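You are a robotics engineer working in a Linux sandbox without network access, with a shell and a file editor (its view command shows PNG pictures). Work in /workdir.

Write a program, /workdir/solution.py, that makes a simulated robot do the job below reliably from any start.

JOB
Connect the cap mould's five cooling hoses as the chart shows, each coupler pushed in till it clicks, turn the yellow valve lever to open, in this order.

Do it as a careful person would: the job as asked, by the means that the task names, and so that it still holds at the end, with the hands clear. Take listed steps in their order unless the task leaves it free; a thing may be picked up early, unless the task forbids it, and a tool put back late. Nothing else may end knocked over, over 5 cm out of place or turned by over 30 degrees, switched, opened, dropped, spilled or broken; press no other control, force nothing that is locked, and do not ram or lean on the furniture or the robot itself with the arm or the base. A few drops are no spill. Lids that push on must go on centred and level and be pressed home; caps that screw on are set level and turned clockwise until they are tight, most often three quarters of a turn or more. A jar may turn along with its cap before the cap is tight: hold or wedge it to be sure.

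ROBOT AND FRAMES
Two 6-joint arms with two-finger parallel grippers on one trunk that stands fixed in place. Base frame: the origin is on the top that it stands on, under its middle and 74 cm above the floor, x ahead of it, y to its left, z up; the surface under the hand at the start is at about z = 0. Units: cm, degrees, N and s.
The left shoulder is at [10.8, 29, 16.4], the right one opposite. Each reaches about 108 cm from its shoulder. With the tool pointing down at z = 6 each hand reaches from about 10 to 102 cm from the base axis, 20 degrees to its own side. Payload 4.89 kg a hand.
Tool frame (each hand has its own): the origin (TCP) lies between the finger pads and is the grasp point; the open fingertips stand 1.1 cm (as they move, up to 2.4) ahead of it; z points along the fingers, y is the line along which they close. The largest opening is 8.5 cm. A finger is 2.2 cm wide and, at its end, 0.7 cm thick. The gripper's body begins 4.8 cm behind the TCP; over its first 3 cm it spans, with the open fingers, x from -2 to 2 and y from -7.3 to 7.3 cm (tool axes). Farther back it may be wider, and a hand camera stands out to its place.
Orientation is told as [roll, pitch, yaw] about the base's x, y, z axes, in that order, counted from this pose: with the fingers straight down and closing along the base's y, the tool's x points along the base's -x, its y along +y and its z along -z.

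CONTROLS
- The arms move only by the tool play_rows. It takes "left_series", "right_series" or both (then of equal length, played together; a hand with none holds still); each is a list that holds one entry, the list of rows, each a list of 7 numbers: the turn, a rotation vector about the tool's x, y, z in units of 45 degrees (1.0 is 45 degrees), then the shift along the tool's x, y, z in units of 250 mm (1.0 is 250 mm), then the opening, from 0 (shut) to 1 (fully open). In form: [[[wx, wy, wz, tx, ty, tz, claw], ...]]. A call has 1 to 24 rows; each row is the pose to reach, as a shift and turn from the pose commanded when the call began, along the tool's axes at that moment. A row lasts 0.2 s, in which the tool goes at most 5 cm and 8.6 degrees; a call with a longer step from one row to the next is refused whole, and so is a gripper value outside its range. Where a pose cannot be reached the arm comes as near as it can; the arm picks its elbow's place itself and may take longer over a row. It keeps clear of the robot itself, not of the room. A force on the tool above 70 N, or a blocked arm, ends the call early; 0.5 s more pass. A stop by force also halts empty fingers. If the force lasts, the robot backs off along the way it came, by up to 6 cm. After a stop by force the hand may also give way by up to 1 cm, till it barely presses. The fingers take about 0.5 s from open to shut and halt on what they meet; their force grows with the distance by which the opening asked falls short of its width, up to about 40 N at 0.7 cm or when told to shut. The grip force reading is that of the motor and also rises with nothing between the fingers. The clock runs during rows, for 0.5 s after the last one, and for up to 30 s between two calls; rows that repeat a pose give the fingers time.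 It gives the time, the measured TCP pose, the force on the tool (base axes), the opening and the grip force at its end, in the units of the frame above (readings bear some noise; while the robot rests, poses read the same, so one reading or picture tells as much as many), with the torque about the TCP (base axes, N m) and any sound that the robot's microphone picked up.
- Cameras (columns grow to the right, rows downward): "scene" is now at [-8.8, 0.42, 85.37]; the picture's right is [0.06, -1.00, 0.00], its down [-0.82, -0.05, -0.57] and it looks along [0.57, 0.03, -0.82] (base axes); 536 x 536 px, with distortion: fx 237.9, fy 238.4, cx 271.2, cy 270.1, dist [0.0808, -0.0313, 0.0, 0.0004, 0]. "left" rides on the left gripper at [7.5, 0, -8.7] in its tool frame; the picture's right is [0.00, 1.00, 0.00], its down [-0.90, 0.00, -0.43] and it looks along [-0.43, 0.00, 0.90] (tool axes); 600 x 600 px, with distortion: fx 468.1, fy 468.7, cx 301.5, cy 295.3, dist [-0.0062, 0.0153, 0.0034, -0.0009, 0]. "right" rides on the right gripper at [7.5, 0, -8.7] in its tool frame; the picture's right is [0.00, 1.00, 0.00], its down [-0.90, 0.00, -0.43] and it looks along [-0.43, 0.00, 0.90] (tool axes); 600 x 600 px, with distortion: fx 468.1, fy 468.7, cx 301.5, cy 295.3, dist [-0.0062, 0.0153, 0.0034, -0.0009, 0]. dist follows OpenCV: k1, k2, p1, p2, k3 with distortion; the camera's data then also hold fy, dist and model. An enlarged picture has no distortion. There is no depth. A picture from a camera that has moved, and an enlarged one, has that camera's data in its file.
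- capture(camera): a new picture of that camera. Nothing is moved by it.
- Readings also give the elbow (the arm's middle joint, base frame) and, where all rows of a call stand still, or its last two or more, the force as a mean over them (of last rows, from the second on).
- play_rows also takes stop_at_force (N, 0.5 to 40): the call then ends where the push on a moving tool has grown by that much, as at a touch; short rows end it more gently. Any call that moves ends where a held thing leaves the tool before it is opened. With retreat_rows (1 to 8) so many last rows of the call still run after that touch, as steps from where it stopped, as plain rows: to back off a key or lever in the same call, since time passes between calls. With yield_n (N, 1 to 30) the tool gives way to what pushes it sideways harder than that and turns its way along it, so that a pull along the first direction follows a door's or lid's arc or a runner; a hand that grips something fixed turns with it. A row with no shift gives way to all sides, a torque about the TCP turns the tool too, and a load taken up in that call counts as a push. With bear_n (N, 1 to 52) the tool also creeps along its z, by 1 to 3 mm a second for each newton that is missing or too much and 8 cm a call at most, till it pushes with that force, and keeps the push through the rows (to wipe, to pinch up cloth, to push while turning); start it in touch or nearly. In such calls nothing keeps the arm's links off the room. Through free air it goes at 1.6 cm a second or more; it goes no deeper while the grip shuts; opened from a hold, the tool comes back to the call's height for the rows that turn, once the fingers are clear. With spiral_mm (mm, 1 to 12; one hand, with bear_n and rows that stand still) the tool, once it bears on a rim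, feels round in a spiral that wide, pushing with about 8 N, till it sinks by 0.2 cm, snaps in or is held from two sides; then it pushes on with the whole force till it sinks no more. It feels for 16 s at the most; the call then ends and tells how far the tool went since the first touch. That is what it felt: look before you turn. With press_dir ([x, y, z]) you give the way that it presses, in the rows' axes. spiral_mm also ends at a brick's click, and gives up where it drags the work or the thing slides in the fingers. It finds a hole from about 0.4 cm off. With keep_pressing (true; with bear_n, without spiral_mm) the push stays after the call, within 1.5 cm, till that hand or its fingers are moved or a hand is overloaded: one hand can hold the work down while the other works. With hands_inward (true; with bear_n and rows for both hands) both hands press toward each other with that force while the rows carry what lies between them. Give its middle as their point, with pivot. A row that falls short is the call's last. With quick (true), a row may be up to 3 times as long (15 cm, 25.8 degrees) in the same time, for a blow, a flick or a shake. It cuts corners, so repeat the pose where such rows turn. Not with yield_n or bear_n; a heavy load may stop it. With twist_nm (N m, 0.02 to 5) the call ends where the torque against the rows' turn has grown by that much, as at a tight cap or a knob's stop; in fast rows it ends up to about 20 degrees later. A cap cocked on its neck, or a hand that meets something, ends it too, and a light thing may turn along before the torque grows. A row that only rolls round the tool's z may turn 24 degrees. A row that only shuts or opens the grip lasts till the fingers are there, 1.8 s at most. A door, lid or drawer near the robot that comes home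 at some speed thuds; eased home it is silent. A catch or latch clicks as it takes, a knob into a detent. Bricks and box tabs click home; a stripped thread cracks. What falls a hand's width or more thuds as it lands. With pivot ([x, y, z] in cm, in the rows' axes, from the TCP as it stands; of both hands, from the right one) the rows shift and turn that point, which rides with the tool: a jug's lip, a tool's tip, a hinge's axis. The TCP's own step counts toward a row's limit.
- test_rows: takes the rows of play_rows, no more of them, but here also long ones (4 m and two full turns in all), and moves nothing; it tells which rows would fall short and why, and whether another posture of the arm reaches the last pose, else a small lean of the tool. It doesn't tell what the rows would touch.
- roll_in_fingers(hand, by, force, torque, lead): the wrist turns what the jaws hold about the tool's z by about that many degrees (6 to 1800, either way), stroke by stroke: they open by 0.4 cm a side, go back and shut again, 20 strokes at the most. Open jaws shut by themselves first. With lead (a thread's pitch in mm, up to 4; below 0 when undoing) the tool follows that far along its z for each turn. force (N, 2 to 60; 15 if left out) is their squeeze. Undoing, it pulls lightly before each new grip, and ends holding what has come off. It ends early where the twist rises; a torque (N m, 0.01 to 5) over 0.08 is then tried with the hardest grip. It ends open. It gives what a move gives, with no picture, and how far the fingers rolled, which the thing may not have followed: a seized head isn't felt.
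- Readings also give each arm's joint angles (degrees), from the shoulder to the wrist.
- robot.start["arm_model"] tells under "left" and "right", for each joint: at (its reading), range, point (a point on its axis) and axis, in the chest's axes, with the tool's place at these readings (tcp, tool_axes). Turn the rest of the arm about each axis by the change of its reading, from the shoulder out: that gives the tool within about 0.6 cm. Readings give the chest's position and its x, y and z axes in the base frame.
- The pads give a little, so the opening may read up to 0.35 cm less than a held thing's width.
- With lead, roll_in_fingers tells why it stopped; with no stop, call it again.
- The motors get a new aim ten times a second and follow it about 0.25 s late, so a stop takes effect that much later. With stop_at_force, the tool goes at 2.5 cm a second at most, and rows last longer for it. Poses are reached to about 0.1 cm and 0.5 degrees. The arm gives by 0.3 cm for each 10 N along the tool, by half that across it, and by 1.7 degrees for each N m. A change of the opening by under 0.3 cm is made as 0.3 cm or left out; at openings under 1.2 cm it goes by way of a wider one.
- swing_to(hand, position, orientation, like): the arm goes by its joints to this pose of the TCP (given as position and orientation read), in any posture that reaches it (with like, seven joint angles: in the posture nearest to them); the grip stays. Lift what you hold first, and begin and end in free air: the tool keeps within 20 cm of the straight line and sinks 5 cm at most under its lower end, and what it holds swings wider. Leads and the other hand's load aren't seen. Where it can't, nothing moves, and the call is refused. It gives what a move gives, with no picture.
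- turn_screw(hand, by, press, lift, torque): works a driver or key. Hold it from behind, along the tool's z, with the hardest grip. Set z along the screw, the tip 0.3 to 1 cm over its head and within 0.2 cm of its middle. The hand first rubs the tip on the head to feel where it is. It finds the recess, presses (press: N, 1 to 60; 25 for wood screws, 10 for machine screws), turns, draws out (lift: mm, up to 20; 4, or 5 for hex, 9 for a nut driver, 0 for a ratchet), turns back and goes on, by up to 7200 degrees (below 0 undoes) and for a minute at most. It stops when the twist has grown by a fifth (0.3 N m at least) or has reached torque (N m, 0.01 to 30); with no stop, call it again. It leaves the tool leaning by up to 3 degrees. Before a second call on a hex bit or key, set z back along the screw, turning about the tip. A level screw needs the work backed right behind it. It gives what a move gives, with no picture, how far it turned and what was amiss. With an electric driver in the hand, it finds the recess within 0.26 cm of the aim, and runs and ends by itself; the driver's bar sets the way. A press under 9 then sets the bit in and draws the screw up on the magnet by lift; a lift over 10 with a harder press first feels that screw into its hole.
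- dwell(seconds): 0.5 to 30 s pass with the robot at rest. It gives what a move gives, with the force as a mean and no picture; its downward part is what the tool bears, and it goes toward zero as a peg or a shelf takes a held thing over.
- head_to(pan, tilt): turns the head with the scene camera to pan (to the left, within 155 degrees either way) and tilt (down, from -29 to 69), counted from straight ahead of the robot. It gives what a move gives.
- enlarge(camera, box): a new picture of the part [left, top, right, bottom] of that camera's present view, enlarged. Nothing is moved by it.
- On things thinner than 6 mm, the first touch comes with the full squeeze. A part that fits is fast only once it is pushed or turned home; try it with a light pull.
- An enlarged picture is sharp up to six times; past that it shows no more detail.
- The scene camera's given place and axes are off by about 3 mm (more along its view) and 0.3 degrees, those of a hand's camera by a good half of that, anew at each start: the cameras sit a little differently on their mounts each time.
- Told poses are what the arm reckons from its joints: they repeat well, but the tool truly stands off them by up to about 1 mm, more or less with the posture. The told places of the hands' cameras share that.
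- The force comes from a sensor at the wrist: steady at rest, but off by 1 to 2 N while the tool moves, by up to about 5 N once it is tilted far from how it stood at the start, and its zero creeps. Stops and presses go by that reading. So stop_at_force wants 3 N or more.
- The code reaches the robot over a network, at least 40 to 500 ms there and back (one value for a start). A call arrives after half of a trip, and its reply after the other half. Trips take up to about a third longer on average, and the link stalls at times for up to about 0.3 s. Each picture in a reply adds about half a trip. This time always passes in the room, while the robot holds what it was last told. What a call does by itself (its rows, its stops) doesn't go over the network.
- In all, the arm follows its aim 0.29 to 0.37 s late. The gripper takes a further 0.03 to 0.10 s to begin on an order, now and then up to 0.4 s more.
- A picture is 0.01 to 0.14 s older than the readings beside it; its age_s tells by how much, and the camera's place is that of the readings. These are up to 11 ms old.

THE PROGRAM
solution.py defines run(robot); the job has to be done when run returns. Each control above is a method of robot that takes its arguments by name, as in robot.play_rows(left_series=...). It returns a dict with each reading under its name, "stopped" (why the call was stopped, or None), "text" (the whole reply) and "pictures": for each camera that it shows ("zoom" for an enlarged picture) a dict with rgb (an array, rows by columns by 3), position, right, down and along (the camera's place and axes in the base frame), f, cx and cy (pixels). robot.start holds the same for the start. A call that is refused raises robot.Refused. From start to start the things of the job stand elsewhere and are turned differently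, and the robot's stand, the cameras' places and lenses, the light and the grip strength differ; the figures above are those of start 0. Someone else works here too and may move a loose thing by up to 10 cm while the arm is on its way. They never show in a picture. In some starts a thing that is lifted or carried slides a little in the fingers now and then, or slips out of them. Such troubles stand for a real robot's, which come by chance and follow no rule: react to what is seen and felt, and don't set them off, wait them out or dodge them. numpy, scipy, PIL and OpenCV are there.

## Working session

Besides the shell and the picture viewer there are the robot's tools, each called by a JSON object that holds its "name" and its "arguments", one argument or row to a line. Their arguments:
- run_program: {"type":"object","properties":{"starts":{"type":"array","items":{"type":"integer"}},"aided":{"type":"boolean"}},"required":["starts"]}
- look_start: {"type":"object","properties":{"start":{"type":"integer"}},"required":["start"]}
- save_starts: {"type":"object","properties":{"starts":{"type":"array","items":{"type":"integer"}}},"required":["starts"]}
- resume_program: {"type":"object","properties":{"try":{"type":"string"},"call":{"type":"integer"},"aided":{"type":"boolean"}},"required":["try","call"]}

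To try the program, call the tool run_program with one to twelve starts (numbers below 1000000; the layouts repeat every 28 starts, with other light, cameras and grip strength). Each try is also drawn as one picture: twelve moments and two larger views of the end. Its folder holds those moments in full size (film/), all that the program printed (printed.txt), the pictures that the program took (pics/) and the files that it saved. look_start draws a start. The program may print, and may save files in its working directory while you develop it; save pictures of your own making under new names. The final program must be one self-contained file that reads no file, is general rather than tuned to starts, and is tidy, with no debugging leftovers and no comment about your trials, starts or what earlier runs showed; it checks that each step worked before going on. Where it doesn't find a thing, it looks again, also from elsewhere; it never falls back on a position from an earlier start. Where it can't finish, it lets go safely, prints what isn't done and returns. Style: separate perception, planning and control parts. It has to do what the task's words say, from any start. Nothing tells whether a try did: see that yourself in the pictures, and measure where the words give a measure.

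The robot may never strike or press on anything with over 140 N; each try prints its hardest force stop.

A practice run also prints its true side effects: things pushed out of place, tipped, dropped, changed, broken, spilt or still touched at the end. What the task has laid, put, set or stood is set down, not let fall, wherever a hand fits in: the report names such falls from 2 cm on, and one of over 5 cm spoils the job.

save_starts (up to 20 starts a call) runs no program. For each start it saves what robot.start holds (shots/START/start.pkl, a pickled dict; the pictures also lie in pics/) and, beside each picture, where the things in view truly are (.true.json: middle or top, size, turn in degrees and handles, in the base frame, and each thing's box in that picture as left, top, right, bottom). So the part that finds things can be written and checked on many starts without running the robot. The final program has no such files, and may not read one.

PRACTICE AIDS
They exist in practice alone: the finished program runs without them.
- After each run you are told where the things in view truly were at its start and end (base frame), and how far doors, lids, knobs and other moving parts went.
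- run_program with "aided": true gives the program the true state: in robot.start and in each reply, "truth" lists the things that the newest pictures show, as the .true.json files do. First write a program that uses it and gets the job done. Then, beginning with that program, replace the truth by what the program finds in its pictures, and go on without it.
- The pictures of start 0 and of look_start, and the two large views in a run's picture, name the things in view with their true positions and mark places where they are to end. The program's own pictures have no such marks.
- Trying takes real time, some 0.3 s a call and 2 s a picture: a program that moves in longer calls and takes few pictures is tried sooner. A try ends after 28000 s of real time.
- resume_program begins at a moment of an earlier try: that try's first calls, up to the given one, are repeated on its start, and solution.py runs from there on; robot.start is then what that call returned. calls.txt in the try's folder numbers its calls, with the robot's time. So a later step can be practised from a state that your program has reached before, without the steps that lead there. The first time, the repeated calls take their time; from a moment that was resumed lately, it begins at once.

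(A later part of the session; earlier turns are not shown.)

```bash
cd /workdir && cat src/b_perception.py
```

```text
# ======================================================================================
# Perception
# ======================================================================================

class View:
    """A picture with its camera, split into layers that tell how well a pixel fits a colour."""

    def __init__(self, picture, shift=0.0):
        self.origin = np.asarray(picture["position"], float) + shift
        u, _, vt = np.linalg.svd(np.array([picture[k] for k in ("right", "down", "along")], float))
        self.axes = u @ vt
        self.focal = np.array([picture["f"], picture.get("fy", picture["f"])], float)
        self.middle = np.array([picture["cx"], picture["cy"]], float)
        self.distortion = np.asarray(picture.get("dist", np.zeros(5)), float)
        self.layers = self._split(picture["rgb"])
        self.size = np.array(picture["rgb"].shape[1::-1])

    @staticmethod
    def _split(rgb):
        image = cv2.GaussianBlur(np.asarray(rgb, np.float32), (0, 0), 1.0)
        pixels = image.reshape(-1, 3)[::7]
        pale = pixels[np.ptp(pixels, axis=1) < 0.35 * pixels.max(axis=1) + 1]
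        white = np.median(pale[pale.mean(axis=1) >= np.percentile(pale.mean(axis=1), 60)], axis=0)
        r, g, b = np.moveaxis(image / white, -1, 0)
        redness = (r - g) / (r + g + 0.06)
        yellowness = (g - b) / (g + b + 0.06)
        return {"brass": ramp(yellowness, 0.08, 0.26) * ramp(redness, 0.36, 0.24),
                "red": ramp(redness, 0.2, 0.38),
                "blue": ramp((b - r) / (b + r + 0.06), 0.18, 0.4),
                "black": ramp(np.maximum(np.maximum(r, g), b), 0.5, 0.3),
                "light": (r + g + b) / 3}

    def project(self, points):
        seen = (points - self.origin) @ self.axes.T
        depth = np.maximum(seen[..., 2], 1e-3)
        x, y = np.clip(seen[..., 0] / depth, -1.6, 1.6), np.clip(seen[..., 1] / depth, -1.6, 1.6)
        k1, k2, p1, p2, k3 = self.distortion
        r2 = x * x + y * y
        gain = 1 + r2 * (k1 + r2 * (k2 + r2 * k3))
        bent = np.stack([x * gain + 2 * p1 * x * y + p2 * (r2 + 2 * x * x),
                         y * gain + 2 * p2 * x * y + p1 * (r2 + 2 * y * y)], axis=-1)
        return bent * self.focal + self.middle

    def shows(self, points, border=2):
        pixels = self.project(points)
        return np.all((pixels > border) & (pixels < self.size - 1 - border), axis=-1)

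    def read(self, layer, points):
        """A layer's values at points in space; zero outside the picture."""
        pixels = self.project(points)
        return ndimage.map_coordinates(self.layers[layer], [pixels[..., 1], pixels[..., 0]], order=1)

    def drop(self, points, old_height, new_height):
        """Slides points along their lines of sight from one height to another."""
        share = (self.origin[2] - new_height) / (self.origin[2] - old_height)
        return self.origin + (points - self.origin) * np.asarray(share)[..., None]

    def box_round(self, points):
        """The square part of the picture that holds the points."""
        pixels = self.project(points)
        low, high = pixels.min(axis=0), pixels.max(axis=0)
        side = min(np.max(high - low), self.size.min())
        corner = np.clip((low + high - side) / 2, 0, self.size - side)
        return [int(v) for v in (*corner, *(corner + side))]


def best_of(score, trials):
    values = np.concatenate([score(part) for part in np.array_split(trials, 1 + len(trials) // 3000)])
    return trials[np.argmax(values)], float(values.max())


def polish(score, start, steps):
    """The nearest peak of a score."""
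    simplex = np.vstack([np.zeros(len(steps)), np.eye(len(steps))])
    found = optimize.minimize(lambda z: -score((start + z * steps)[None])[0], simplex[0], method="Nelder-Mead",
                              options={"initial_simplex": simplex, "xatol": 0.03, "fatol": 1e-4})
    return start + found.x * steps, -float(found.fun)


# ---- the fixture ---------------------------------------------------------------------

def hexagon_score(view, centres, yaw):
    """How well brass rings with dark bores stand at the centres (..., 3) of upright faces."""
    angles = np.radians(np.arange(0, 360, 30))
    across = direction(np.asarray(yaw) + 90.0)[..., None, :]
    circle = np.cos(angles)[:, None] * across + np.sin(angles)[:, None] * UP

    def ring(radius):
        return view.read("brass", centres[..., None, :] + radius * circle).mean(axis=-1)

    return (ring(0.68) + ring(0.88)) / 2 - (ring(0.4) + ring(1.2)) / 2


def locate_manifolds(view):
    """The fixture's rough place, from its blue and its red block, or None."""
    skin = np.vstack([grid([0], [-4, 0, 4], [1, 6, 9]), grid([2, 5], [-4, 4], [10])])
    rim = np.vstack([grid([-2], [-4, 0, 4], [0]), grid([0], [-7, 7], [1, 4]), grid([8.5], [-4, 4], [10])])

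    def score(frames):
        total = 0.0
        for layer, box in (("blue", SUPPLY), ("red", RETURN)):
            middle = [0, (box[0][1] + box[1][1]) / 2, 0]
            total += view.read(layer, place_points(skin + middle, frames)).mean(axis=-1)
            total -= view.read(layer, place_points(rim + middle, frames)).mean(axis=-1)
        return total / 2

    frame, value = best_of(score, grid(np.arange(22, 70), around(28, 1), around(18, 3)))
    return Fixture(*frame) if value > 0.5 else None


def fit_sockets(views, guess, reach):
    """The fixture's place from the sockets that each view shows, or None.

    views: pairs of a view and the names of its sockets.
    """
    def score(frames):
        parts = [hexagon_score(view, place_points([[0, SOCKETS[n], SOCKET_HEIGHT] for n in names], frames),
                               frames[:, 2:]) for view, names in views]
        return np.concatenate(parts, axis=1).mean(axis=1)

    start = np.array([guess.x, guess.y, guess.yaw])
    frame, _ = best_of(score, start + grid(around(reach, 0.3), around(reach, 0.3), around(reach * 1.2, 0.6)))
    frame, value = polish(score, frame, np.array([0.15, 0.15, 0.3]))
    return Fixture(*frame) if value > 0.2 else None


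def find_socket(view, fixture, name):
    """A socket's middle as this view shows it, or None."""
    def score(shifts):
        return hexagon_score(view, fixture.socket(name) + fixture.world(np.pad(shifts, ((0, 0), (0, 1))))
                             - fixture.world([0, 0, 0]), fixture.yaw)

    shift, _ = best_of(score, grid(around(1.0, 0.1), around(0.8, 0.1)))
    shift, value = polish(score, shift, np.array([0.05, 0.05]))
    return fixture.world([shift[0], SOCKETS[name] + shift[1], SOCKET_HEIGHT]) if value > 0.3 else None


def read_chart(view, fixture):
    """The chart's links as (colour, left socket, right socket), or None if it can't be read.

    The chart draws the sockets in their order on a bar, and each hose as an arc under it.
    """
    cell = 0.08
    heights, across = np.arange(38, 14, -cell), np.arange(21, -21, -cell)
    points = fixture.world(grid([15], across, heights)).reshape(len(across), len(heights), 3).swapaxes(0, 1)
    layers = {name: view.read(name, points) for name in ("blue", "red", "light")}
    paper = np.percentile(layers["light"], 75)
    ink = (layers["light"] < 0.68 * paper) | (layers["blue"] > 0.5) | (layers["red"] > 0.5)
    bar = np.flatnonzero((ink.mean(axis=1) > 0.6) & (layers["blue"].mean(axis=1) > 0.06)
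                         & (layers["red"].mean(axis=1) > 0.06))
    if not len(bar):
        return None
    top = bar.max() + int(0.7 / cell)
    pieces, _ = ndimage.label(ink[top:], np.ones((3, 3)))
    runs, count = ndimage.label(ink[top])
    feet = {}
    for run in range(1, count + 1):
        columns = np.flatnonzero(runs == run)
        feet.setdefault(pieces[0, columns[0]], []).append(columns.mean())
    arcs = {piece: ends for piece, ends in feet.items() if len(ends) == 2}
    order = sorted(sum(arcs.values(), []))
    if len(order) != len(SOCKETS):
        return None
    names, links = list(SOCKETS), []
    for piece, ends in arcs.items():
        tints = {colour: layers[colour][top:][pieces == piece].mean() for colour in ("blue", "red")}
        colour = max(tints, key=tints.get) if max(tints.values()) > 0.3 else "black"
        links.append((colour, names[order.index(ends[0])], names[order.index(ends[1])]))
    return links


def lever_angle(view, fixture):
    """How far the yellow lever is turned from shut toward open, or None if it isn't seen."""
    handle = grid(np.arange(2.5, 7.1, 0.5), [-0.8, 0, 0.8], [LEVER_TOP])
    beside = grid(np.arange(2.5, 7.1, 0.5), [-1.3, 1.3], [LEVER_TOP])
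    pivot = fixture.world([*LEVER_PIVOT, 0])

    def score(trials):
        frames = trials + [pivot[0], pivot[1], fixture.yaw + 90]
        return (view.read("brass", place_points(handle, frames)).mean(axis=-1)
                - view.read("brass", place_points(beside, frames)).mean(axis=-1))

    trial, _ = best_of(score, grid(around(0.6, 0.2), around(0.6, 0.2), np.arange(-20, 111, 1.5)))
    trial, value = polish(score, trial, np.array([0.1, 0.1, 1.0]))
    return trial[2] if value > 0.5 else None


# ---- couplers ------------------------------------------------------------------------

def coupler_score(view, centres, axes, slack):
    """How well the outline of a coupler's brass fits, for poses given as centres and axes (n, 3).

    Pairs of probes straddle each edge that the camera would see, slack to either side.
    """
    centres, axes = centres[:, None], axes[:, None]
    sight = view.origin - centres
    side = unit(np.cross(axes, sight))
    front = np.cross(side, axes)
    ahead = unit(np.cross(sight, side))
    ahead *= np.sign(np.sum(ahead * axes, axis=-1, keepdims=True))
    rim = np.where(np.sum(sight * axes, axis=-1, keepdims=True) > SHOULDER, -front, front)

    def column(*values):
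        return np.array(values, float)[None, :, None]

    def contrast(edge, outward):
        return (view.read("brass", edge - slack * outward) - view.read("brass", edge + slack * outward)).mean(axis=1)

    def arc(station, radius, facing, *angles):
        turn = np.radians(column(*angles))
        spoke = np.cos(turn) * facing + np.sin(turn) * side
        return centres + station * axes + radius * spoke, spoke

    signs = column(1, 1, 1, -1, -1, -1)
    flanks = contrast(centres + column(-0.8, 0, 0.7, -0.8, 0, 0.7) * axes + BODY_RADIUS * signs * side, signs * side)
    collar = contrast(arc(COLLAR_FRONT, BODY_RADIUS, front, -50, -25, 0, 25, 50)[0], -ahead)
    shoulder = contrast(arc(SHOULDER, BODY_RADIUS, rim, -60, -48, 48, 60)[0], ahead)
    nose = contrast(*arc(NOSE_TIP - NOSE_RADIUS, NOSE_RADIUS, ahead, -90, -45, 0, 0, 45, 90))
    return (flanks + collar + shoulder + nose) / 4


def fit_lying_coupler(view, centre, heading, reach, swing):
    """The coupler that lies on the bench near a guess, and how well it fits."""
    pixel = length(view.origin - centre) / view.focal[0]

    def score(slack):
        return lambda poses: coupler_score(view, poses * [1, 1, 0] + BODY_RADIUS * UP, direction(poses[:, 2]), slack)

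    trials = [centre[0], centre[1], heading] + grid(around(reach, 0.25), around(reach, 0.25), around(swing, 10))
    pose, _ = best_of(score(0.35), trials)
    pose, _ = polish(score(max(0.2, 1.8 * pixel)), pose, np.array([0.15, 0.15, 5.0]))
    pose, value = polish(score(max(0.1, 1.8 * pixel)), pose, np.array([0.06, 0.06, 2.0]))
    collar = place_points(grid([-2.1, -1.8, -1.5], [-0.3, 0, 0.3], [1.6]), pose)
    tints = {colour: view.read(colour, collar).mean() for colour in COLOURS}
    tints["black"] *= 1 - max(tints["blue"], tints["red"])
    colour = max(tints, key=tints.get)
    return Coupler(np.array([pose[0], pose[1], BODY_RADIUS]), wrap(pose[2]), colour), value


def fit_held_coupler(view, centre, axis, upward, start):
    """How a held coupler stands off its due place: along, sideways and upward, and its pitch."""
    sideways = np.cross(upward, axis)

    def score(slack):
        def of(shifts):
            pitch = np.radians(shifts[:, 3:])
            axes = np.cos(pitch) * axis + np.sin(pitch) * upward
            centres = centre + shifts[:, :3] @ np.array([axis, sideways, upward])
            return coupler_score(view, centres, axes, slack) - np.sum(((shifts - start) / [6, 3, 4, 120]) ** 2, axis=1)
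        return of

    shift, _ = best_of(score(0.2), start + grid(around(1.2, 0.15), around(0.3, 0.15), around(0.6, 0.3), around(20, 10)))
    return polish(score(0.07), shift, np.array([0.08, 0.05, 0.08, 3.0]))


# ---- the bench as a whole ------------------------------------------------------------

class BenchMap:
    """Several views from one place, drawn as a plan of the bench."""
    CELL = 0.125
    HEIGHT = 0.7

    def __init__(self, views, fixture):
        self.views, self.fixture = views, fixture
        self.corner = np.array([-12.0, fixture.y - BENCH_HALF_WIDTH - 3])
        xs = np.arange(self.corner[0], fixture.x + 22, self.CELL)
        ys = np.arange(self.corner[1], fixture.y + BENCH_HALF_WIDTH + 3, self.CELL)
        points = grid(xs, ys, [self.HEIGHT]).reshape(len(xs), len(ys), 3)
        self.layers = {name: np.zeros(points.shape[:2], np.float32) for name in ("brass", "red", "blue", "light")}
        self.hidden = np.ones(points.shape[:2], bool)
        for view in views:
            fresh = self.hidden & view.shows(points)
            self.hidden &= ~fresh
            for name, layer in self.layers.items():
                layer[fresh] = view.read(name, points[fresh])
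        self.hidden |= self._shadow_of_fixture()
        self._find_dark_lines()
        for name in ("brass",) + COLOURS:
            self.layers[name][self.hidden] = 0

    def cells(self, points):
        return (points[..., :2] - self.corner) / self.CELL

    def read(self, layer, points):
        return ndimage.map_coordinates(layer, np.moveaxis(self.cells(points), -1, 0), order=1)

    def _shadow_of_fixture(self):
        mask = np.zeros(self.hidden.shape, np.uint8)
        for low, high in (MOULD, MOULD_PINS, SUPPLY, RETURN, LEVER, PIPEWORK):
            corners = self.fixture.world(grid(*zip(np.subtract(low, 0.3), np.add(high, 0.5))))
            outline = self.cells(self.views[0].drop(corners, corners[:, 2], self.HEIGHT))[:, ::-1]
            cv2.fillConvexPoly(mask, cv2.convexHull(outline.round().astype(np.int32)), 1)
        return mask > 0

    def _find_dark_lines(self):
        light = self.layers["light"]
        width = int(2.6 / self.CELL) | 1
        ground = cv2.morphologyEx(light, cv2.MORPH_CLOSE, cv2.getStructuringElement(cv2.MORPH_ELLIPSE, (width, width)))
        tinted = np.maximum.reduce([self.layers[name] for name in ("brass", "red", "blue")])
        plain = 1 - cv2.dilate(tinted, np.ones((3, 3), np.uint8))
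        self.layers["black"] = (ramp(light / np.maximum(ground, 0.05), 0.65, 0.4) * plain).astype(np.float32)

    def blurred(self, name, radius):
        return cv2.GaussianBlur(self.layers[name], (0, 0), radius / self.CELL)

    def hose_evidence(self, colour):
        """High along the middle of hoses of a colour, and undecided where they may be covered."""
        own = np.minimum(1.0, 1.15 * self.blurred(colour, 0.25))
        others = np.maximum.reduce([self.blurred(name, 0.2) for name in ("brass",) + COLOURS if name != colour])
        return np.maximum(own, 0.4 * np.maximum(others, self.hidden)).astype(np.float32)


def find_loose_couplers(bench, seated):
    """All couplers that lie on the bench."""
    brass = bench.blurred("brass", 0.6)
    peaks = np.argwhere((brass > 0.3) & (brass == ndimage.maximum_filter(brass, size=int(1.5 / bench.CELL))))
    taken = [bench.views[0].drop(coupler.centre, SOCKET_HEIGHT, bench.HEIGHT) for coupler in seated]
    found = []
    for peak in sorted(peaks, key=lambda p: -brass[tuple(p)])[:24]:
        centre = np.append(bench.corner + peak * bench.CELL, BODY_RADIUS)
        off_bench = abs(bench.fixture.local(centre)[1]) > BENCH_HALF_WIDTH + 1
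        if off_bench or any(length((centre - point)[:2]) < 1.7 for point in taken):
            continue
        view = max(bench.views, key=lambda v: np.min(np.r_[v.project(centre), v.size - v.project(centre)]))
        coupler, value = fit_lying_coupler(view, centre, 0.0, 1.0, 180)
        if value > 0.33:
            found.append((value, coupler))
    couplers = []
    for _, coupler in sorted(found, key=lambda pair: -pair[0]):
        if all(length(coupler.centre - other.centre) > 1.5 for other in couplers):
            couplers.append(coupler)
    return couplers


def follow_hose(bench, evidence, start, goals):
    """Follows a hose from a collar for its length, with a beam search.

    start and goals: collars as (point, heading of the coupler). Gives the line, its cost
    and, for each goal that a line reaches, that line and its cost.
    """
    turns = np.array([-15.0, -9.0, -4.0, 0.0, 4.0, 9.0, 15.0])
    lines = start[0][None, None, :]
    headings, costs = np.array([start[1] + 180.0]), np.zeros(1)
    reached = {}
    for step in range(1, int(HOSE_LENGTH) + 3):
        parent = np.repeat(np.arange(len(costs)), len(turns))
        turn = np.tile(turns, len(costs))
        new_headings = headings[parent] + turn
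        tips = lines[parent, -1] + direction(new_headings)
        new_costs = costs[parent] + 1 - bench.read(evidence, tips) + 0.0016 * turn ** 2
        order = np.argsort(new_costs)
        keys = np.round(np.c_[tips[order, :2] / 0.3, new_headings[order] / 6]).astype(np.int64)
        keep = order[np.sort(np.unique(keys @ [1 << 40, 1 << 20, 1], return_index=True)[1])[:700]]
        lines = np.concatenate([lines[parent[keep]], tips[keep, None]], axis=1)
        headings, costs = new_headings[keep], new_costs[keep]
        if step == int(HOSE_LENGTH):
            free = lines[0], costs[0]
        for index, (point, heading) in enumerate(goals if step >= HOSE_LENGTH - 2 else ()):
            miss = length((lines[:, -1] - point)[:, :2])
            total = costs * HOSE_LENGTH / step + 2 * miss + np.abs(wrap(headings - heading)) / 15
            best = np.argmin(total)
            if miss[best] < 1.5 and total[best] < reached.get(index, (None, np.inf))[1]:
                reached[index] = lines[best], total[best]
    return free, reached


def raise_line(view, line, ends):
    """Gives a line from the plan its heights: a hose sags from a socket toward the bench."""
    run = np.arange(len(line), dtype=float)
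    floor = 2.3 if sum(bool(end.socket) for end in ends) == 2 else HOSE_RADIUS
    heights = np.full(len(line), floor)
    for end, distance in zip(ends, (run, run[::-1])):
        sag = 0.5 + 0.5 * np.cos(np.pi * np.minimum(distance / (15.0 if end.socket else 6.0), 1.0))
        heights = np.maximum(heights, floor + (end.centre[2] - floor) * sag)
    return view.drop(line * [1, 1, 0] + BenchMap.HEIGHT * UP, BenchMap.HEIGHT, heights)


def outline_of(hose):
    """Points along a hose and its couplers, with their radii."""
    steps = np.linspace(0, len(hose.line) - 1, 2 * len(hose.line) - 1)
    points = [np.stack([np.interp(steps, np.arange(len(hose.line)), axis) for axis in hose.line.T], axis=1)]
    radii = [np.full(len(steps), HOSE_RADIUS)]
    ends = list(hose.ends)
    if len(ends) == 1:
        heading = heading_of(hose.line[-1] - hose.line[-3])
        ends.append(Coupler(hose.line[-1] - COLLAR_BACK * direction(heading), heading, hose.colour))
    for end in ends:
        points.append(np.array([end.at(station) for station in (-1.7, -1.1, -0.5, 0.0, 0.4, 1.4, 2.0)]))
        radii.append([BODY_RADIUS] * 5 + [NOSE_RADIUS] * 2)
    return np.vstack(points), np.concatenate(radii)


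def note_crossings(bench, hoses):
    """Notes for each hose which others lie on it, or may do so."""
    for hose, other in itertools.permutations(hoses, 2):
        points, _ = outline_of(hose)
        gaps, _ = cKDTree(outline_of(other)[0][:, :2]).query(points[:, :2])
        if gaps.min() > 0.6:
            continue
        crossing = points[gaps <= max(0.35, gaps.min())]
        shown = {h: bench.read(bench.layers[h.colour], crossing).mean() for h in (hose, other)}
        if shown[hose] < shown[other] + 0.3:
            hose.below.append(other)


def find_hoses(bench, seated):
    """All hoses on the bench. seated: the couplers that are known to be in their sockets."""
    view, hoses = bench.views[0], []
    couplers = seated + find_loose_couplers(bench, seated)
    for colour in COLOURS:
        ends = [coupler for coupler in couplers if coupler.colour == colour]
        collars = [(view.drop(end.at(COLLAR_BACK), end.centre[2], bench.HEIGHT), end.heading) for end in ends]
        evidence = bench.hose_evidence(colour)
        traces = [follow_hose(bench, evidence, collar, collars) for collar in collars]
        joins = sorted((cost, first, second) for first, (free, reached) in enumerate(traces)
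                       for second, (_, cost) in reached.items() if second != first and cost < free[1] + 6)
        single = set(range(len(ends)))
        for _, first, second in joins:
            if {first, second} <= single:
                single -= {first, second}
                pair = [ends[first], ends[second]]
                hoses.append(Hose(colour, raise_line(view, traces[first][1][second][0], pair), pair))
        for index in sorted(single, key=lambda i: traces[i][0][1]):
            line = traces[index][0][0]
            hose = Hose(colour, raise_line(view, line, [ends[index]]), [ends[index]])
            fresh = np.ones(len(line), bool)
            for other in hoses:
                if other.colour == colour:
                    fresh &= cKDTree(other.line[:, :2]).query(hose.line[:, :2])[0] > 0.8
            if ends[index].socket or np.sum(fresh & (bench.read(evidence, line) > 0.6)) >= 12:
                hoses.append(hose)
    note_crossings(bench, hoses)
    return hoses
```

```bash
cd /workdir && sed -n '141p;143p' runs/012_start17/log.txt; sed -n '133,141p;374,440p' runs/012_start17/log.txt | cut -c1-200; cat dev/lib.py dev/why.py | head -80
```

```text
t260.4 n15  r [ 26.98 -27.35  18.42 -71.    19.4   -0.28] F[-0.6  1.1  0.8] T[-0.1  -0.08  0.06] op2.96 ["right joints allow a turn about the tool's z of: [80.0, -270.0]", 'the right forearm leant on something, up to 54 N', 'hardest press of base, trunk or arm so far: 41 N', 'stops so far: 1', 'stopped in row 13 (right hand): the arm was blocked; the commanded pose is now the measured one']
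t263.0 n4  r [ 27.05 -27.31  18.91 -71.4   19.5   -0.28] F[-0.4  1.1  0.2] T[-0.14 -0.06  0.05] op2.96 ["right joints allow a turn about the tool's z of: [80.0, -270.0]", 'the right forearm leant on something, up to 63 N', 'hardest press of base, trunk or arm so far: 60 N', 'stops so far: 2', 'stopped in row 2 (right hand): the arm was blocked (forearm on something outside); the commanded pose is now the measured one']
SURVEY Fixture(x=np.float64(46.01849569044486), y=np.float64(5.45425547079243), yaw=np.float64(0.21839221068423467)) 
   blue ['A', '2'] below ['blue'] 
   blue ['1', 'B'] below ['blue'] 
   red ['(25.3,-30.3,-81)', '(19.9,4.2,99)'] below [] 
   red ['C', '6'] below [] 
   black ['(17.0,-6.0,-91)'] below []
can_follow True
PLAN lay red [(Grip(side='right', tilt=22.0, backward=False), None, 0.0)] {'right': array([ 24.75, -18.22,   2.71, -90.  ,  22.  ,   0.  ])}
t260.4 n15  r [ 26.98 -27.35  18.42 -71.    19.4   -0.28] F[-0.6  1.1  0.8] T[-0.1  -0.08  0.06] op2.96 ["right joints allow a turn about the tool's z of: [80.0, -270.0]", 'the right forearm leant on 
SURVEY Fixture(x=np.float64(46.01849569044486), y=np.float64(5.45425547079243), yaw=np.float64(0.21839221068423467)) 
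   blue ['A', '2'] below ['blue'] 
   blue ['1', 'B'] below ['blue'] 
   red ['D', '5'] below ['red'] 
   red ['6', 'C'] below ['red'] 
   black ['(17.0,-6.0,-91)'] below []
can_follow True
PLAN lay black [(Grip(side='right', tilt=10.0, backward=False), None, 0.0)] {'right': array([ 23.5 , -16.14,   2.63, -90.  ,  10.  ,   0.  ])}
t554.3 n19  r [ 17.07  -3.49   9.52 -91.08  10.     0.1 ] F[0.2 0.8 0.7] T[-0.1   0.01  0.02] op2.96 ["right joints allow a turn about the tool's z of: [20.0, -320.0]", 'hardest press of base, trunk o
hover [ 0.1 -0.   0. ] -1.7 black 0.86
t556.5 n2  r [ 17.2   -4.04   7.04 -92.68  10.     0.1 ] F[0.1 0.5 1. ] T[-0.06  0.03  0.03] op2.96 ["right joints allow a turn about the tool's z of: [20.0, -320.0]", 'hardest press of base, trunk or
t559.7 n10 {'stop_at_force': 9.0} r [ 17.22  -4.65   2.66 -92.68  10.     0.1 ] F[-0.2  0.8  0.7] T[-0.1  -0.02  0.03] op2.96 ["right joints allow a turn about the tool's z of: [20.0, -320.0]", 'harde
t561.2 n1  r [ 17.23  -4.63   2.68 -92.63  10.    -0.2 ] F[-0.1  0.9  0.9] T[-0.07 -0.02  0.04] op1.77 ["right joints allow a turn about the tool's z of: [20.0, -320.0]", 'hardest press of base, trunk
t567.1 n24  r [ 23.48  -4.82  20.55 -89.82   9.9   -0.1 ] F[0.1 1.  0.4] T[-0.18  0.02  0.03] op1.77 ["right joints allow a turn about the tool's z of: [30.0, -310.0]", 'the right forearm leant on som
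t569.8 n8  r [ 23.43 -14.83   5.62 -89.82   9.9   -0.1 ] F[0.5 0.8 0.1] T[-0.11  0.08  0.01] op1.77 ["right joints allow a turn about the tool's z of: [40.0, -300.0]", 'hardest press of base, trunk or
t572.6 n8 {'stop_at_force': 9.0} r [ 23.55 -16.13   2.77 -89.83   9.8   -0.2 ] F[0.2 1.1 1.4] T[-0.09  0.01  0.02] op1.77 ["right joints allow a turn about the tool's z of: [40.0, -300.0]", 'hardest p
t574.2 n1  r [ 23.55 -16.12   2.76 -89.83   9.8   -0.2 ] F[-0.1  0.8  0.9] T[-0.12 -0.01  0.03] op2.96 ["right joints allow a turn about the tool's z of: [40.0, -300.0]", 'hardest press of base, trunk
t576.0 n4  r [ 23.5  -14.93   9.67 -89.83   9.8   -0.2 ] F[-0.1 -0.2 -0.1] T[ 0.01 -0.02  0.01] op2.96 ["right joints allow a turn about the tool's z of: [40.0, -300.0]", 'hardest press of base, trunk
t578.6 n15  r [ 25.15 -15.12  16.55 -83.44   8.8    0.4 ] F[-0.4  0.4  0.2] T[-0.06 -0.05  0.03] op2.96 ["right joints allow a turn about the tool's z of: [50.0, -290.0]", 'the right forearm leant on 
t579.9 n1  r [ 25.16 -15.12  16.55 -83.44   8.7    0.4 ] F[-0.3  0.4  0.2] T[-0.07 -0.03  0.03] op2.96 ["right joints allow a turn about the tool's z of: [50.0, -290.0]", 'hardest press of base, trunk
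t582.2 n4  r [ 25.18 -13.71  18.55 -83.58   9.1    0.1 ] F[-0.5  0.3  0.5] T[-0.03 -0.08  0.03] op2.96 ["right joints allow a turn about the tool's z of: [50.0, -290.0]", 'the right forearm leant on s
t583.5 n1  r [ 25.17 -13.7   18.56 -83.58   9.     0.1 ] F[-0.4  0.4  0.7] T[-0.06 -0.06  0.03] op2.96 ["right joints allow a turn about the tool's z of: [50.0, -290.0]", 'hardest press of base, trunk
t585.9 n4  r [ 25.3  -12.13  21.15 -83.72   9.3   -0.1 ] F[0.4 0.1 0.2] T[-0.02  0.06  0.02] op2.96 ["right joints allow a turn about the tool's z of: [50.0, -300.0]", 'the right forearm leant on some
t587.1 n1  r [ 25.29 -12.13  21.15 -83.72   9.2   -0.1 ] F[0.3 0.  0.1] T[-0.02  0.05  0.02] op2.96 ["right joints allow a turn about the tool's z of: [50.0, -300.0]", 'hardest press of base, trunk or
t589.9 n4  r [ 25.28  -9.89  27.63 -83.83   9.5   -0.2 ] F[0.7 0.5 0.4] T[-0.07  0.09  0.02] op2.96 ["right joints allow a turn about the tool's z of: [40.0, -300.0]", 'the right forearm leant on some
t591.2 n1  r [ 25.28  -9.89  27.63 -83.85   9.4   -0.3 ] F[0.6 0.5 0.4] T[-0.08  0.07  0.02] op2.96 ["right joints allow a turn about the tool's z of: [40.0, -300.0]", 'hardest press of base, trunk or
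t593.1 n4  r [ 25.13  -8.72  34.52 -83.83   9.4   -0.2 ] F[0.1 0.9 0.1] T[-0.14  0.03  0.02] op2.96 ["right joints allow a turn about the tool's z of: [40.0, -300.0]", 'hardest press of base, trunk or
t597.3 n15  r [ 45.03 -35.01  50.05   0.2   -0.     0.  ] F[-0.2  0.3  0.2] T[-0.06 -0.01  0.  ] op2.96 ["right joints allow a turn about the tool's z of: [180.0, -160.0]", 'hardest press of base, tru
SURVEY Fixture(x=np.float64(46.01849569044486), y=np.float64(5.45425547079243), yaw=np.float64(0.21839221068423467)) 
   blue ['A', '2'] below ['blue'] 
   blue ['1', 'B'] below ['blue'] 
   red ['D', '5'] below ['red'] 
   red ['6', 'C'] below ['red'] 
   black ['(23.5,-17.5,-90)', '(23.6,17.3,90)'] below []
can_follow True
PLAN connect black [(Grip(side='left', tilt=10.0, backward=False), '3', 0.0), (Grip(side='right', tilt=10.0, backward=False), '4', -0.0)] {'left': array([40.15,  9.93, 10.23,  0.22, 10.  ,  0.  ]), 'r
t603.6 n24  l [45.02 35.07 49.95 -0.2  -0.    0.  ] F[0.1 0.1 0. ] T[-0.01  0.02  0.02] op2.96 r [ 27.22 -18.56  20.16 -74.95   8.9   -0.3 ] F[0.  0.9 0.1] T[-0.13 -0.01  0.02] op2.96 ["left joints al
t604.9 n1  r [ 27.23 -18.56  20.13 -74.85   8.9   -0.3 ] F[0.1 0.7 0.2] T[-0.1   0.02  0.02] op2.96 ["right joints allow a turn about the tool's z of: [70.0, -280.0]", 'the right forearm leant on some
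t606.4 n4  r [ 27.31 -18.46  21.3  -75.19   9.1   -0.59] F[ 0.4 -0.1  0.6] T[0.   0.06 0.01] op2.96 ["right joints allow a turn about the tool's z of: [70.0, -280.0]", 'the right forearm leant on some
t607.7 n1  r [ 27.35 -18.49  21.3  -75.29   9.1   -0.59] F[0.2 0.3 0.6] T[-0.05  0.03  0.02] op2.96 ["right joints allow a turn about the tool's z of: [70.0, -280.0]", 'the right forearm leant on some
t609.1 n4  r [ 27.44 -18.36  22.38 -75.53   9.3   -0.79] F[0.2 0.8 0.3] T[-0.12  0.04  0.02] op2.96 ["right joints allow a turn about the tool's z of: [70.0, -280.0]", 'the right forearm leant on some
t610.3 n1  r [ 27.5  -18.37  22.36 -75.53   9.3   -0.79] F[0.4 0.9 0.4] T[-0.13  0.06  0.02] op2.96 ["right joints allow a turn about the tool's z of: [70.0, -280.0]", 'the right forearm leant on some
t611.8 n4  r [ 27.59 -18.29  23.29 -75.85   9.4   -0.89] F[0.5 0.5 0.2] T[-0.08  0.08  0.01] op2.96 ["right joints allow a turn about the tool's z of: [70.0, -280.0]", 'the right forearm leant on some
t613.0 n1  r [ 27.64 -18.32  23.29 -75.95   9.4   -0.89] F[ 0.5  0.9 -0.4] T[-0.15  0.09  0.01] op2.96 ["right joints allow a turn about the tool's z of: [70.0, -280.0]", 'the right forearm leant on s
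t614.5 n4  r [ 27.77 -18.18  24.59 -76.28   9.6   -1.08] F[ 0.3  0.3 -0.1] T[-0.05  0.04  0.02] op2.96 ["right joints allow a turn about the tool's z of: [60.0, -280.0]", 'the right forearm leant on s
SURVEY Fixture(x=np.float64(46.01849569044486), y=np.float64(5.45425547079243), yaw=np.float64(0.21839221068423467)) 
   blue ['A', '2'] below ['blue'] 
   blue ['1', 'B'] below ['blue'] 
   red ['C', '5'] below ['red'] 
   red ['D', '6'] below ['red'] 
   black ['(23.5,-17.5,-90)', '(23.6,17.3,89)'] below []
can_follow True
PLAN connect black [(Grip(side='left', tilt=10.0, backward=False), '3', 0.0), (Grip(side='right', tilt=10.0, backward=False), '4', -0.0)] {'left': array([40.15,  9.93, 10.23,  0.22, 10.  ,  0.  ]), 'r
t618.5 n22  l [45.02 35.07 49.94 -0.2  -0.1   0.  ] F[ 0.2  0.6 -0.1] T[-0.08  0.02  0.04] op2.96 r [ 27.77 -18.14  24.27 -76.95   9.5   -0.89] F[0.2 0.8 0.2] T[-0.12  0.03  0.02] op2.96 ["left joints
t619.8 n1  r [ 27.79 -18.13  24.28 -76.95   9.5   -0.89] F[0.  0.9 0.2] T[-0.14  0.01  0.02] op2.96 ["right joints allow a turn about the tool's z of: [60.0, -280.0]", 'the right forearm leant on some
t621.4 n4  r [ 27.86 -17.91  25.91 -76.98   9.6   -1.08] F[-0.5  0.8  0.3] T[-0.11 -0.06  0.04] op2.96 ["right joints allow a turn about the tool's z of: [60.0, -280.0]", 'the right forearm leant on s
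t622.6 n1  r [ 27.88 -17.95  25.9  -77.1    9.7   -1.18] F[-0.3  0.8  0.4] T[-0.11 -0.04  0.03] op2.96 ["right joints allow a turn about the tool's z of: [60.0, -280.0]", 'the right forearm leant on s
t624.2 n4  r [ 27.95 -17.78  27.54 -77.42   9.8   -1.28] F[ 0.5  1.1 -0.3] T[-0.18  0.08  0.01] op2.96 ["right joints allow a turn about the tool's z of: [60.0, -280.0]", 'the right forearm leant on s
t625.5 n1  r [ 27.99 -17.78  27.54 -77.4    9.8   -1.18] F[ 0.5  1.1 -0.1] T[-0.16  0.09  0.  ] op2.96 ["right joints allow a turn about the tool's z of: [60.0, -280.0]", 'the right forearm leant on s
t627.0 n4  r [ 28.06 -17.33  30.75 -77.62   9.8   -1.28] F[0.2 0.6 0. ] T[-0.1   0.03  0.02] op2.96 ["right joints allow a turn about the tool's z of: [60.0, -280.0]", 'the right forearm leant on some
t628.4 n1  r [ 28.09 -17.35  30.75 -77.72   9.8   -1.28] F[0.2 0.7 0. ] T[-0.11  0.04  0.01] op2.96 ["right joints allow a turn about the tool's z of: [60.0, -280.0]", 'the right forearm leant on some
t630.3 n4  r [ 27.95 -16.17  37.6  -77.6    9.8   -1.18] F[0.5 0.7 0.2] T[-0.11  0.08  0.01] op2.96 ["right joints allow a turn about the tool's z of: [60.0, -280.0]", 'the right forearm leant on some
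t634.2 n14  r [ 44.98 -35.01  50.    -0.    -0.1    0.1 ] F[-0.3  1.1 -0.3] T[-0.19 -0.03  0.  ] op2.96 ["right joints allow a turn about the tool's z of: [180.0, -160.0]", 'hardest press of base, tru
SURVEY Fixture(x=np.float64(46.01849569044486), y=np.float64(5.45425547079243), yaw=np.float64(0.21839221068423467)) 
   blue ['2', 'A'] below ['blue'] 
   blue ['1', 'B'] below ['blue'] 
   red ['D', '5'] below ['red'] 
import sys,json,glob,time,cv2,numpy as np,types
sys.path.insert(0,'/workdir/dev')
src=''.join(open(f).read() for f in sorted(glob.glob('/workdir/src/[a-d]_*.py')))
open('/workdir/out/sol.py','w').write(src)
sys.path.insert(0,'/workdir/out')
from sol import *
import sol
from layouts import layout
def pic(path):
    d=json.load(open(path[:-4]+'.json')); d['rgb']=np.ascontiguousarray(cv2.imread(path)[...,::-1]); return d
COL={'blue':(255,255,0),'red':(255,0,255),'black':(0,255,0)}
def draw_bench(bench,hoses,pics,scale=1.0):
    H,W=bench.hidden.shape
    pts=grid(bench.corner[0]+np.arange(H)*bench.CELL,bench.corner[1]+np.arange(W)*bench.CELL,[bench.HEIGHT]).reshape(H,W,3)
    im=np.zeros((H,W,3),np.uint8)
    for v,p in list(zip(bench.views,pics))[::-1]:
        uv=v.project(pts).astype(np.float32); m=v.shows(pts)
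        im[m]=cv2.remap(p['rgb'],uv[...,0],uv[...,1],cv2.INTER_LINEAR)[m][:,::-1]
    im[bench.hidden]//=2
    im=np.ascontiguousarray(im[::-1,::-1])
    def P(p):
        c=bench.cells(bench.views[0].drop(np.asarray(p),p[2],bench.HEIGHT)); return (int(W-1-c[1]),int(H-1-c[0]))
    for i,h in enumerate(hoses):
        for p in h.line: cv2.circle(im,P(p),1,COL[h.colour],-1)
        for e in h.ends: cv2.arrowedLine(im,P(e.at(-2.4)),P(e.at(2.4)),COL[h.colour],1)
        cv2.putText(im,str(i)+('<'+','.join(str(hoses.index(b)) for b in h.below) if h.below else ''),P(h.line[len(h.line)//3]),0,0.7,(0,255,255),2)
    return cv2.resize(im,None,fx=scale,fy=scale,interpolation=cv2.INTER_AREA)
def mosaic(ims,cols,out='/workdir/out/t.png'):
    h=max(i.shape[0] for i in ims); w=max(i.shape[1] for i in ims)
    ims=[cv2.copyMakeBorder(i,0,h-i.shape[0],0,w-i.shape[1],cv2.BORDER_CONSTANT) for i in ims]
    while len(ims)%cols: ims.append(np.zeros_like(ims[0]))
    cv2.imwrite(out,np.vstack([np.hstack(ims[i:i+cols]) for i in range(0,len(ims),cols)]))
from t_plan import *
NAMES=['MOULD','PINS','SUP','RET','LEVER','PIPE','BRK','CHART','BACK','SIDE']
PARTS=sum([[n]*c for n,c in (('base',2),('sh',3),('up',8),('elb',3),('fore',8),('w1',3),('w2',3),('w3',4),('cam',1))],[])+['hand']*400
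def why(f,route,start=PARK,opening=JAW_GAP):
    out=[]; now=dict(start)
    for i,w in enumerate(route):
        poses=spread(now,[w],4.,15.); now={**now,**w}; sh={}
        for s in SIDES:
            tr=np.array([p[s] for p in poses]); c,r,a=arm_shape(s,tr,opening); sh[s]=c
            if not a.all(): out.append(f'{i}:{s} unable {np.round(tr[~a][0])}')
            for n,b in list(zip(NAMES,ROOM)):
                g=box_distance(f.local(c),[b])-r
                if g.min()<0.25: out.append(f'{i}:{s} {PARTS[g.min(0).argmin()]}-{n} {g.min():.1f}')
            g=box_distance(c,POST)-r
            if g.min()<0.25: out.append(f'{i}:{s} {PARTS[g.min(0).argmin()]}-POST {g.min():.1f}')
        rr=np.maximum(r,1); g=(length(sh['left'][:,:,None]-sh['right'][:,None])-rr[:,None]-rr).min(0)
        if g.min()<1: a,b=np.unravel_index(g.argmin(),g.shape); out.append(f'{i}: L{PARTS[a]}-R{PARTS[b]} {g.min():.1f}')
    return out
if __name__=='__main__':
  for fx,c in ((36,5.5),(36,-4.5),(41,0.5),(46,5.5),(46,-9.5)):
    f=Fixture(fx,c,0.)
    for link in LINKS:
      for x0 in (18,):
        h=mk(link[0],Coupler(np.array([x0,17.4,.9]),90.,link[0]),Coupler(np.array([x0,-17.4,.9]),-90.,link[0]))
        P=Planner(f,[link],[h],History()); L=list(P.connections(h))
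        ok=[p for p in L if route_fits(f,PARK,whole_route(p,f))]
        print(fx,c,link,len(L),len(ok),[(h.socket,h.grip.tilt,h.roll) for h in ok[0].holds] if ok else '', why(f,whole_route(L[0],f))[:4] if L else '')
```

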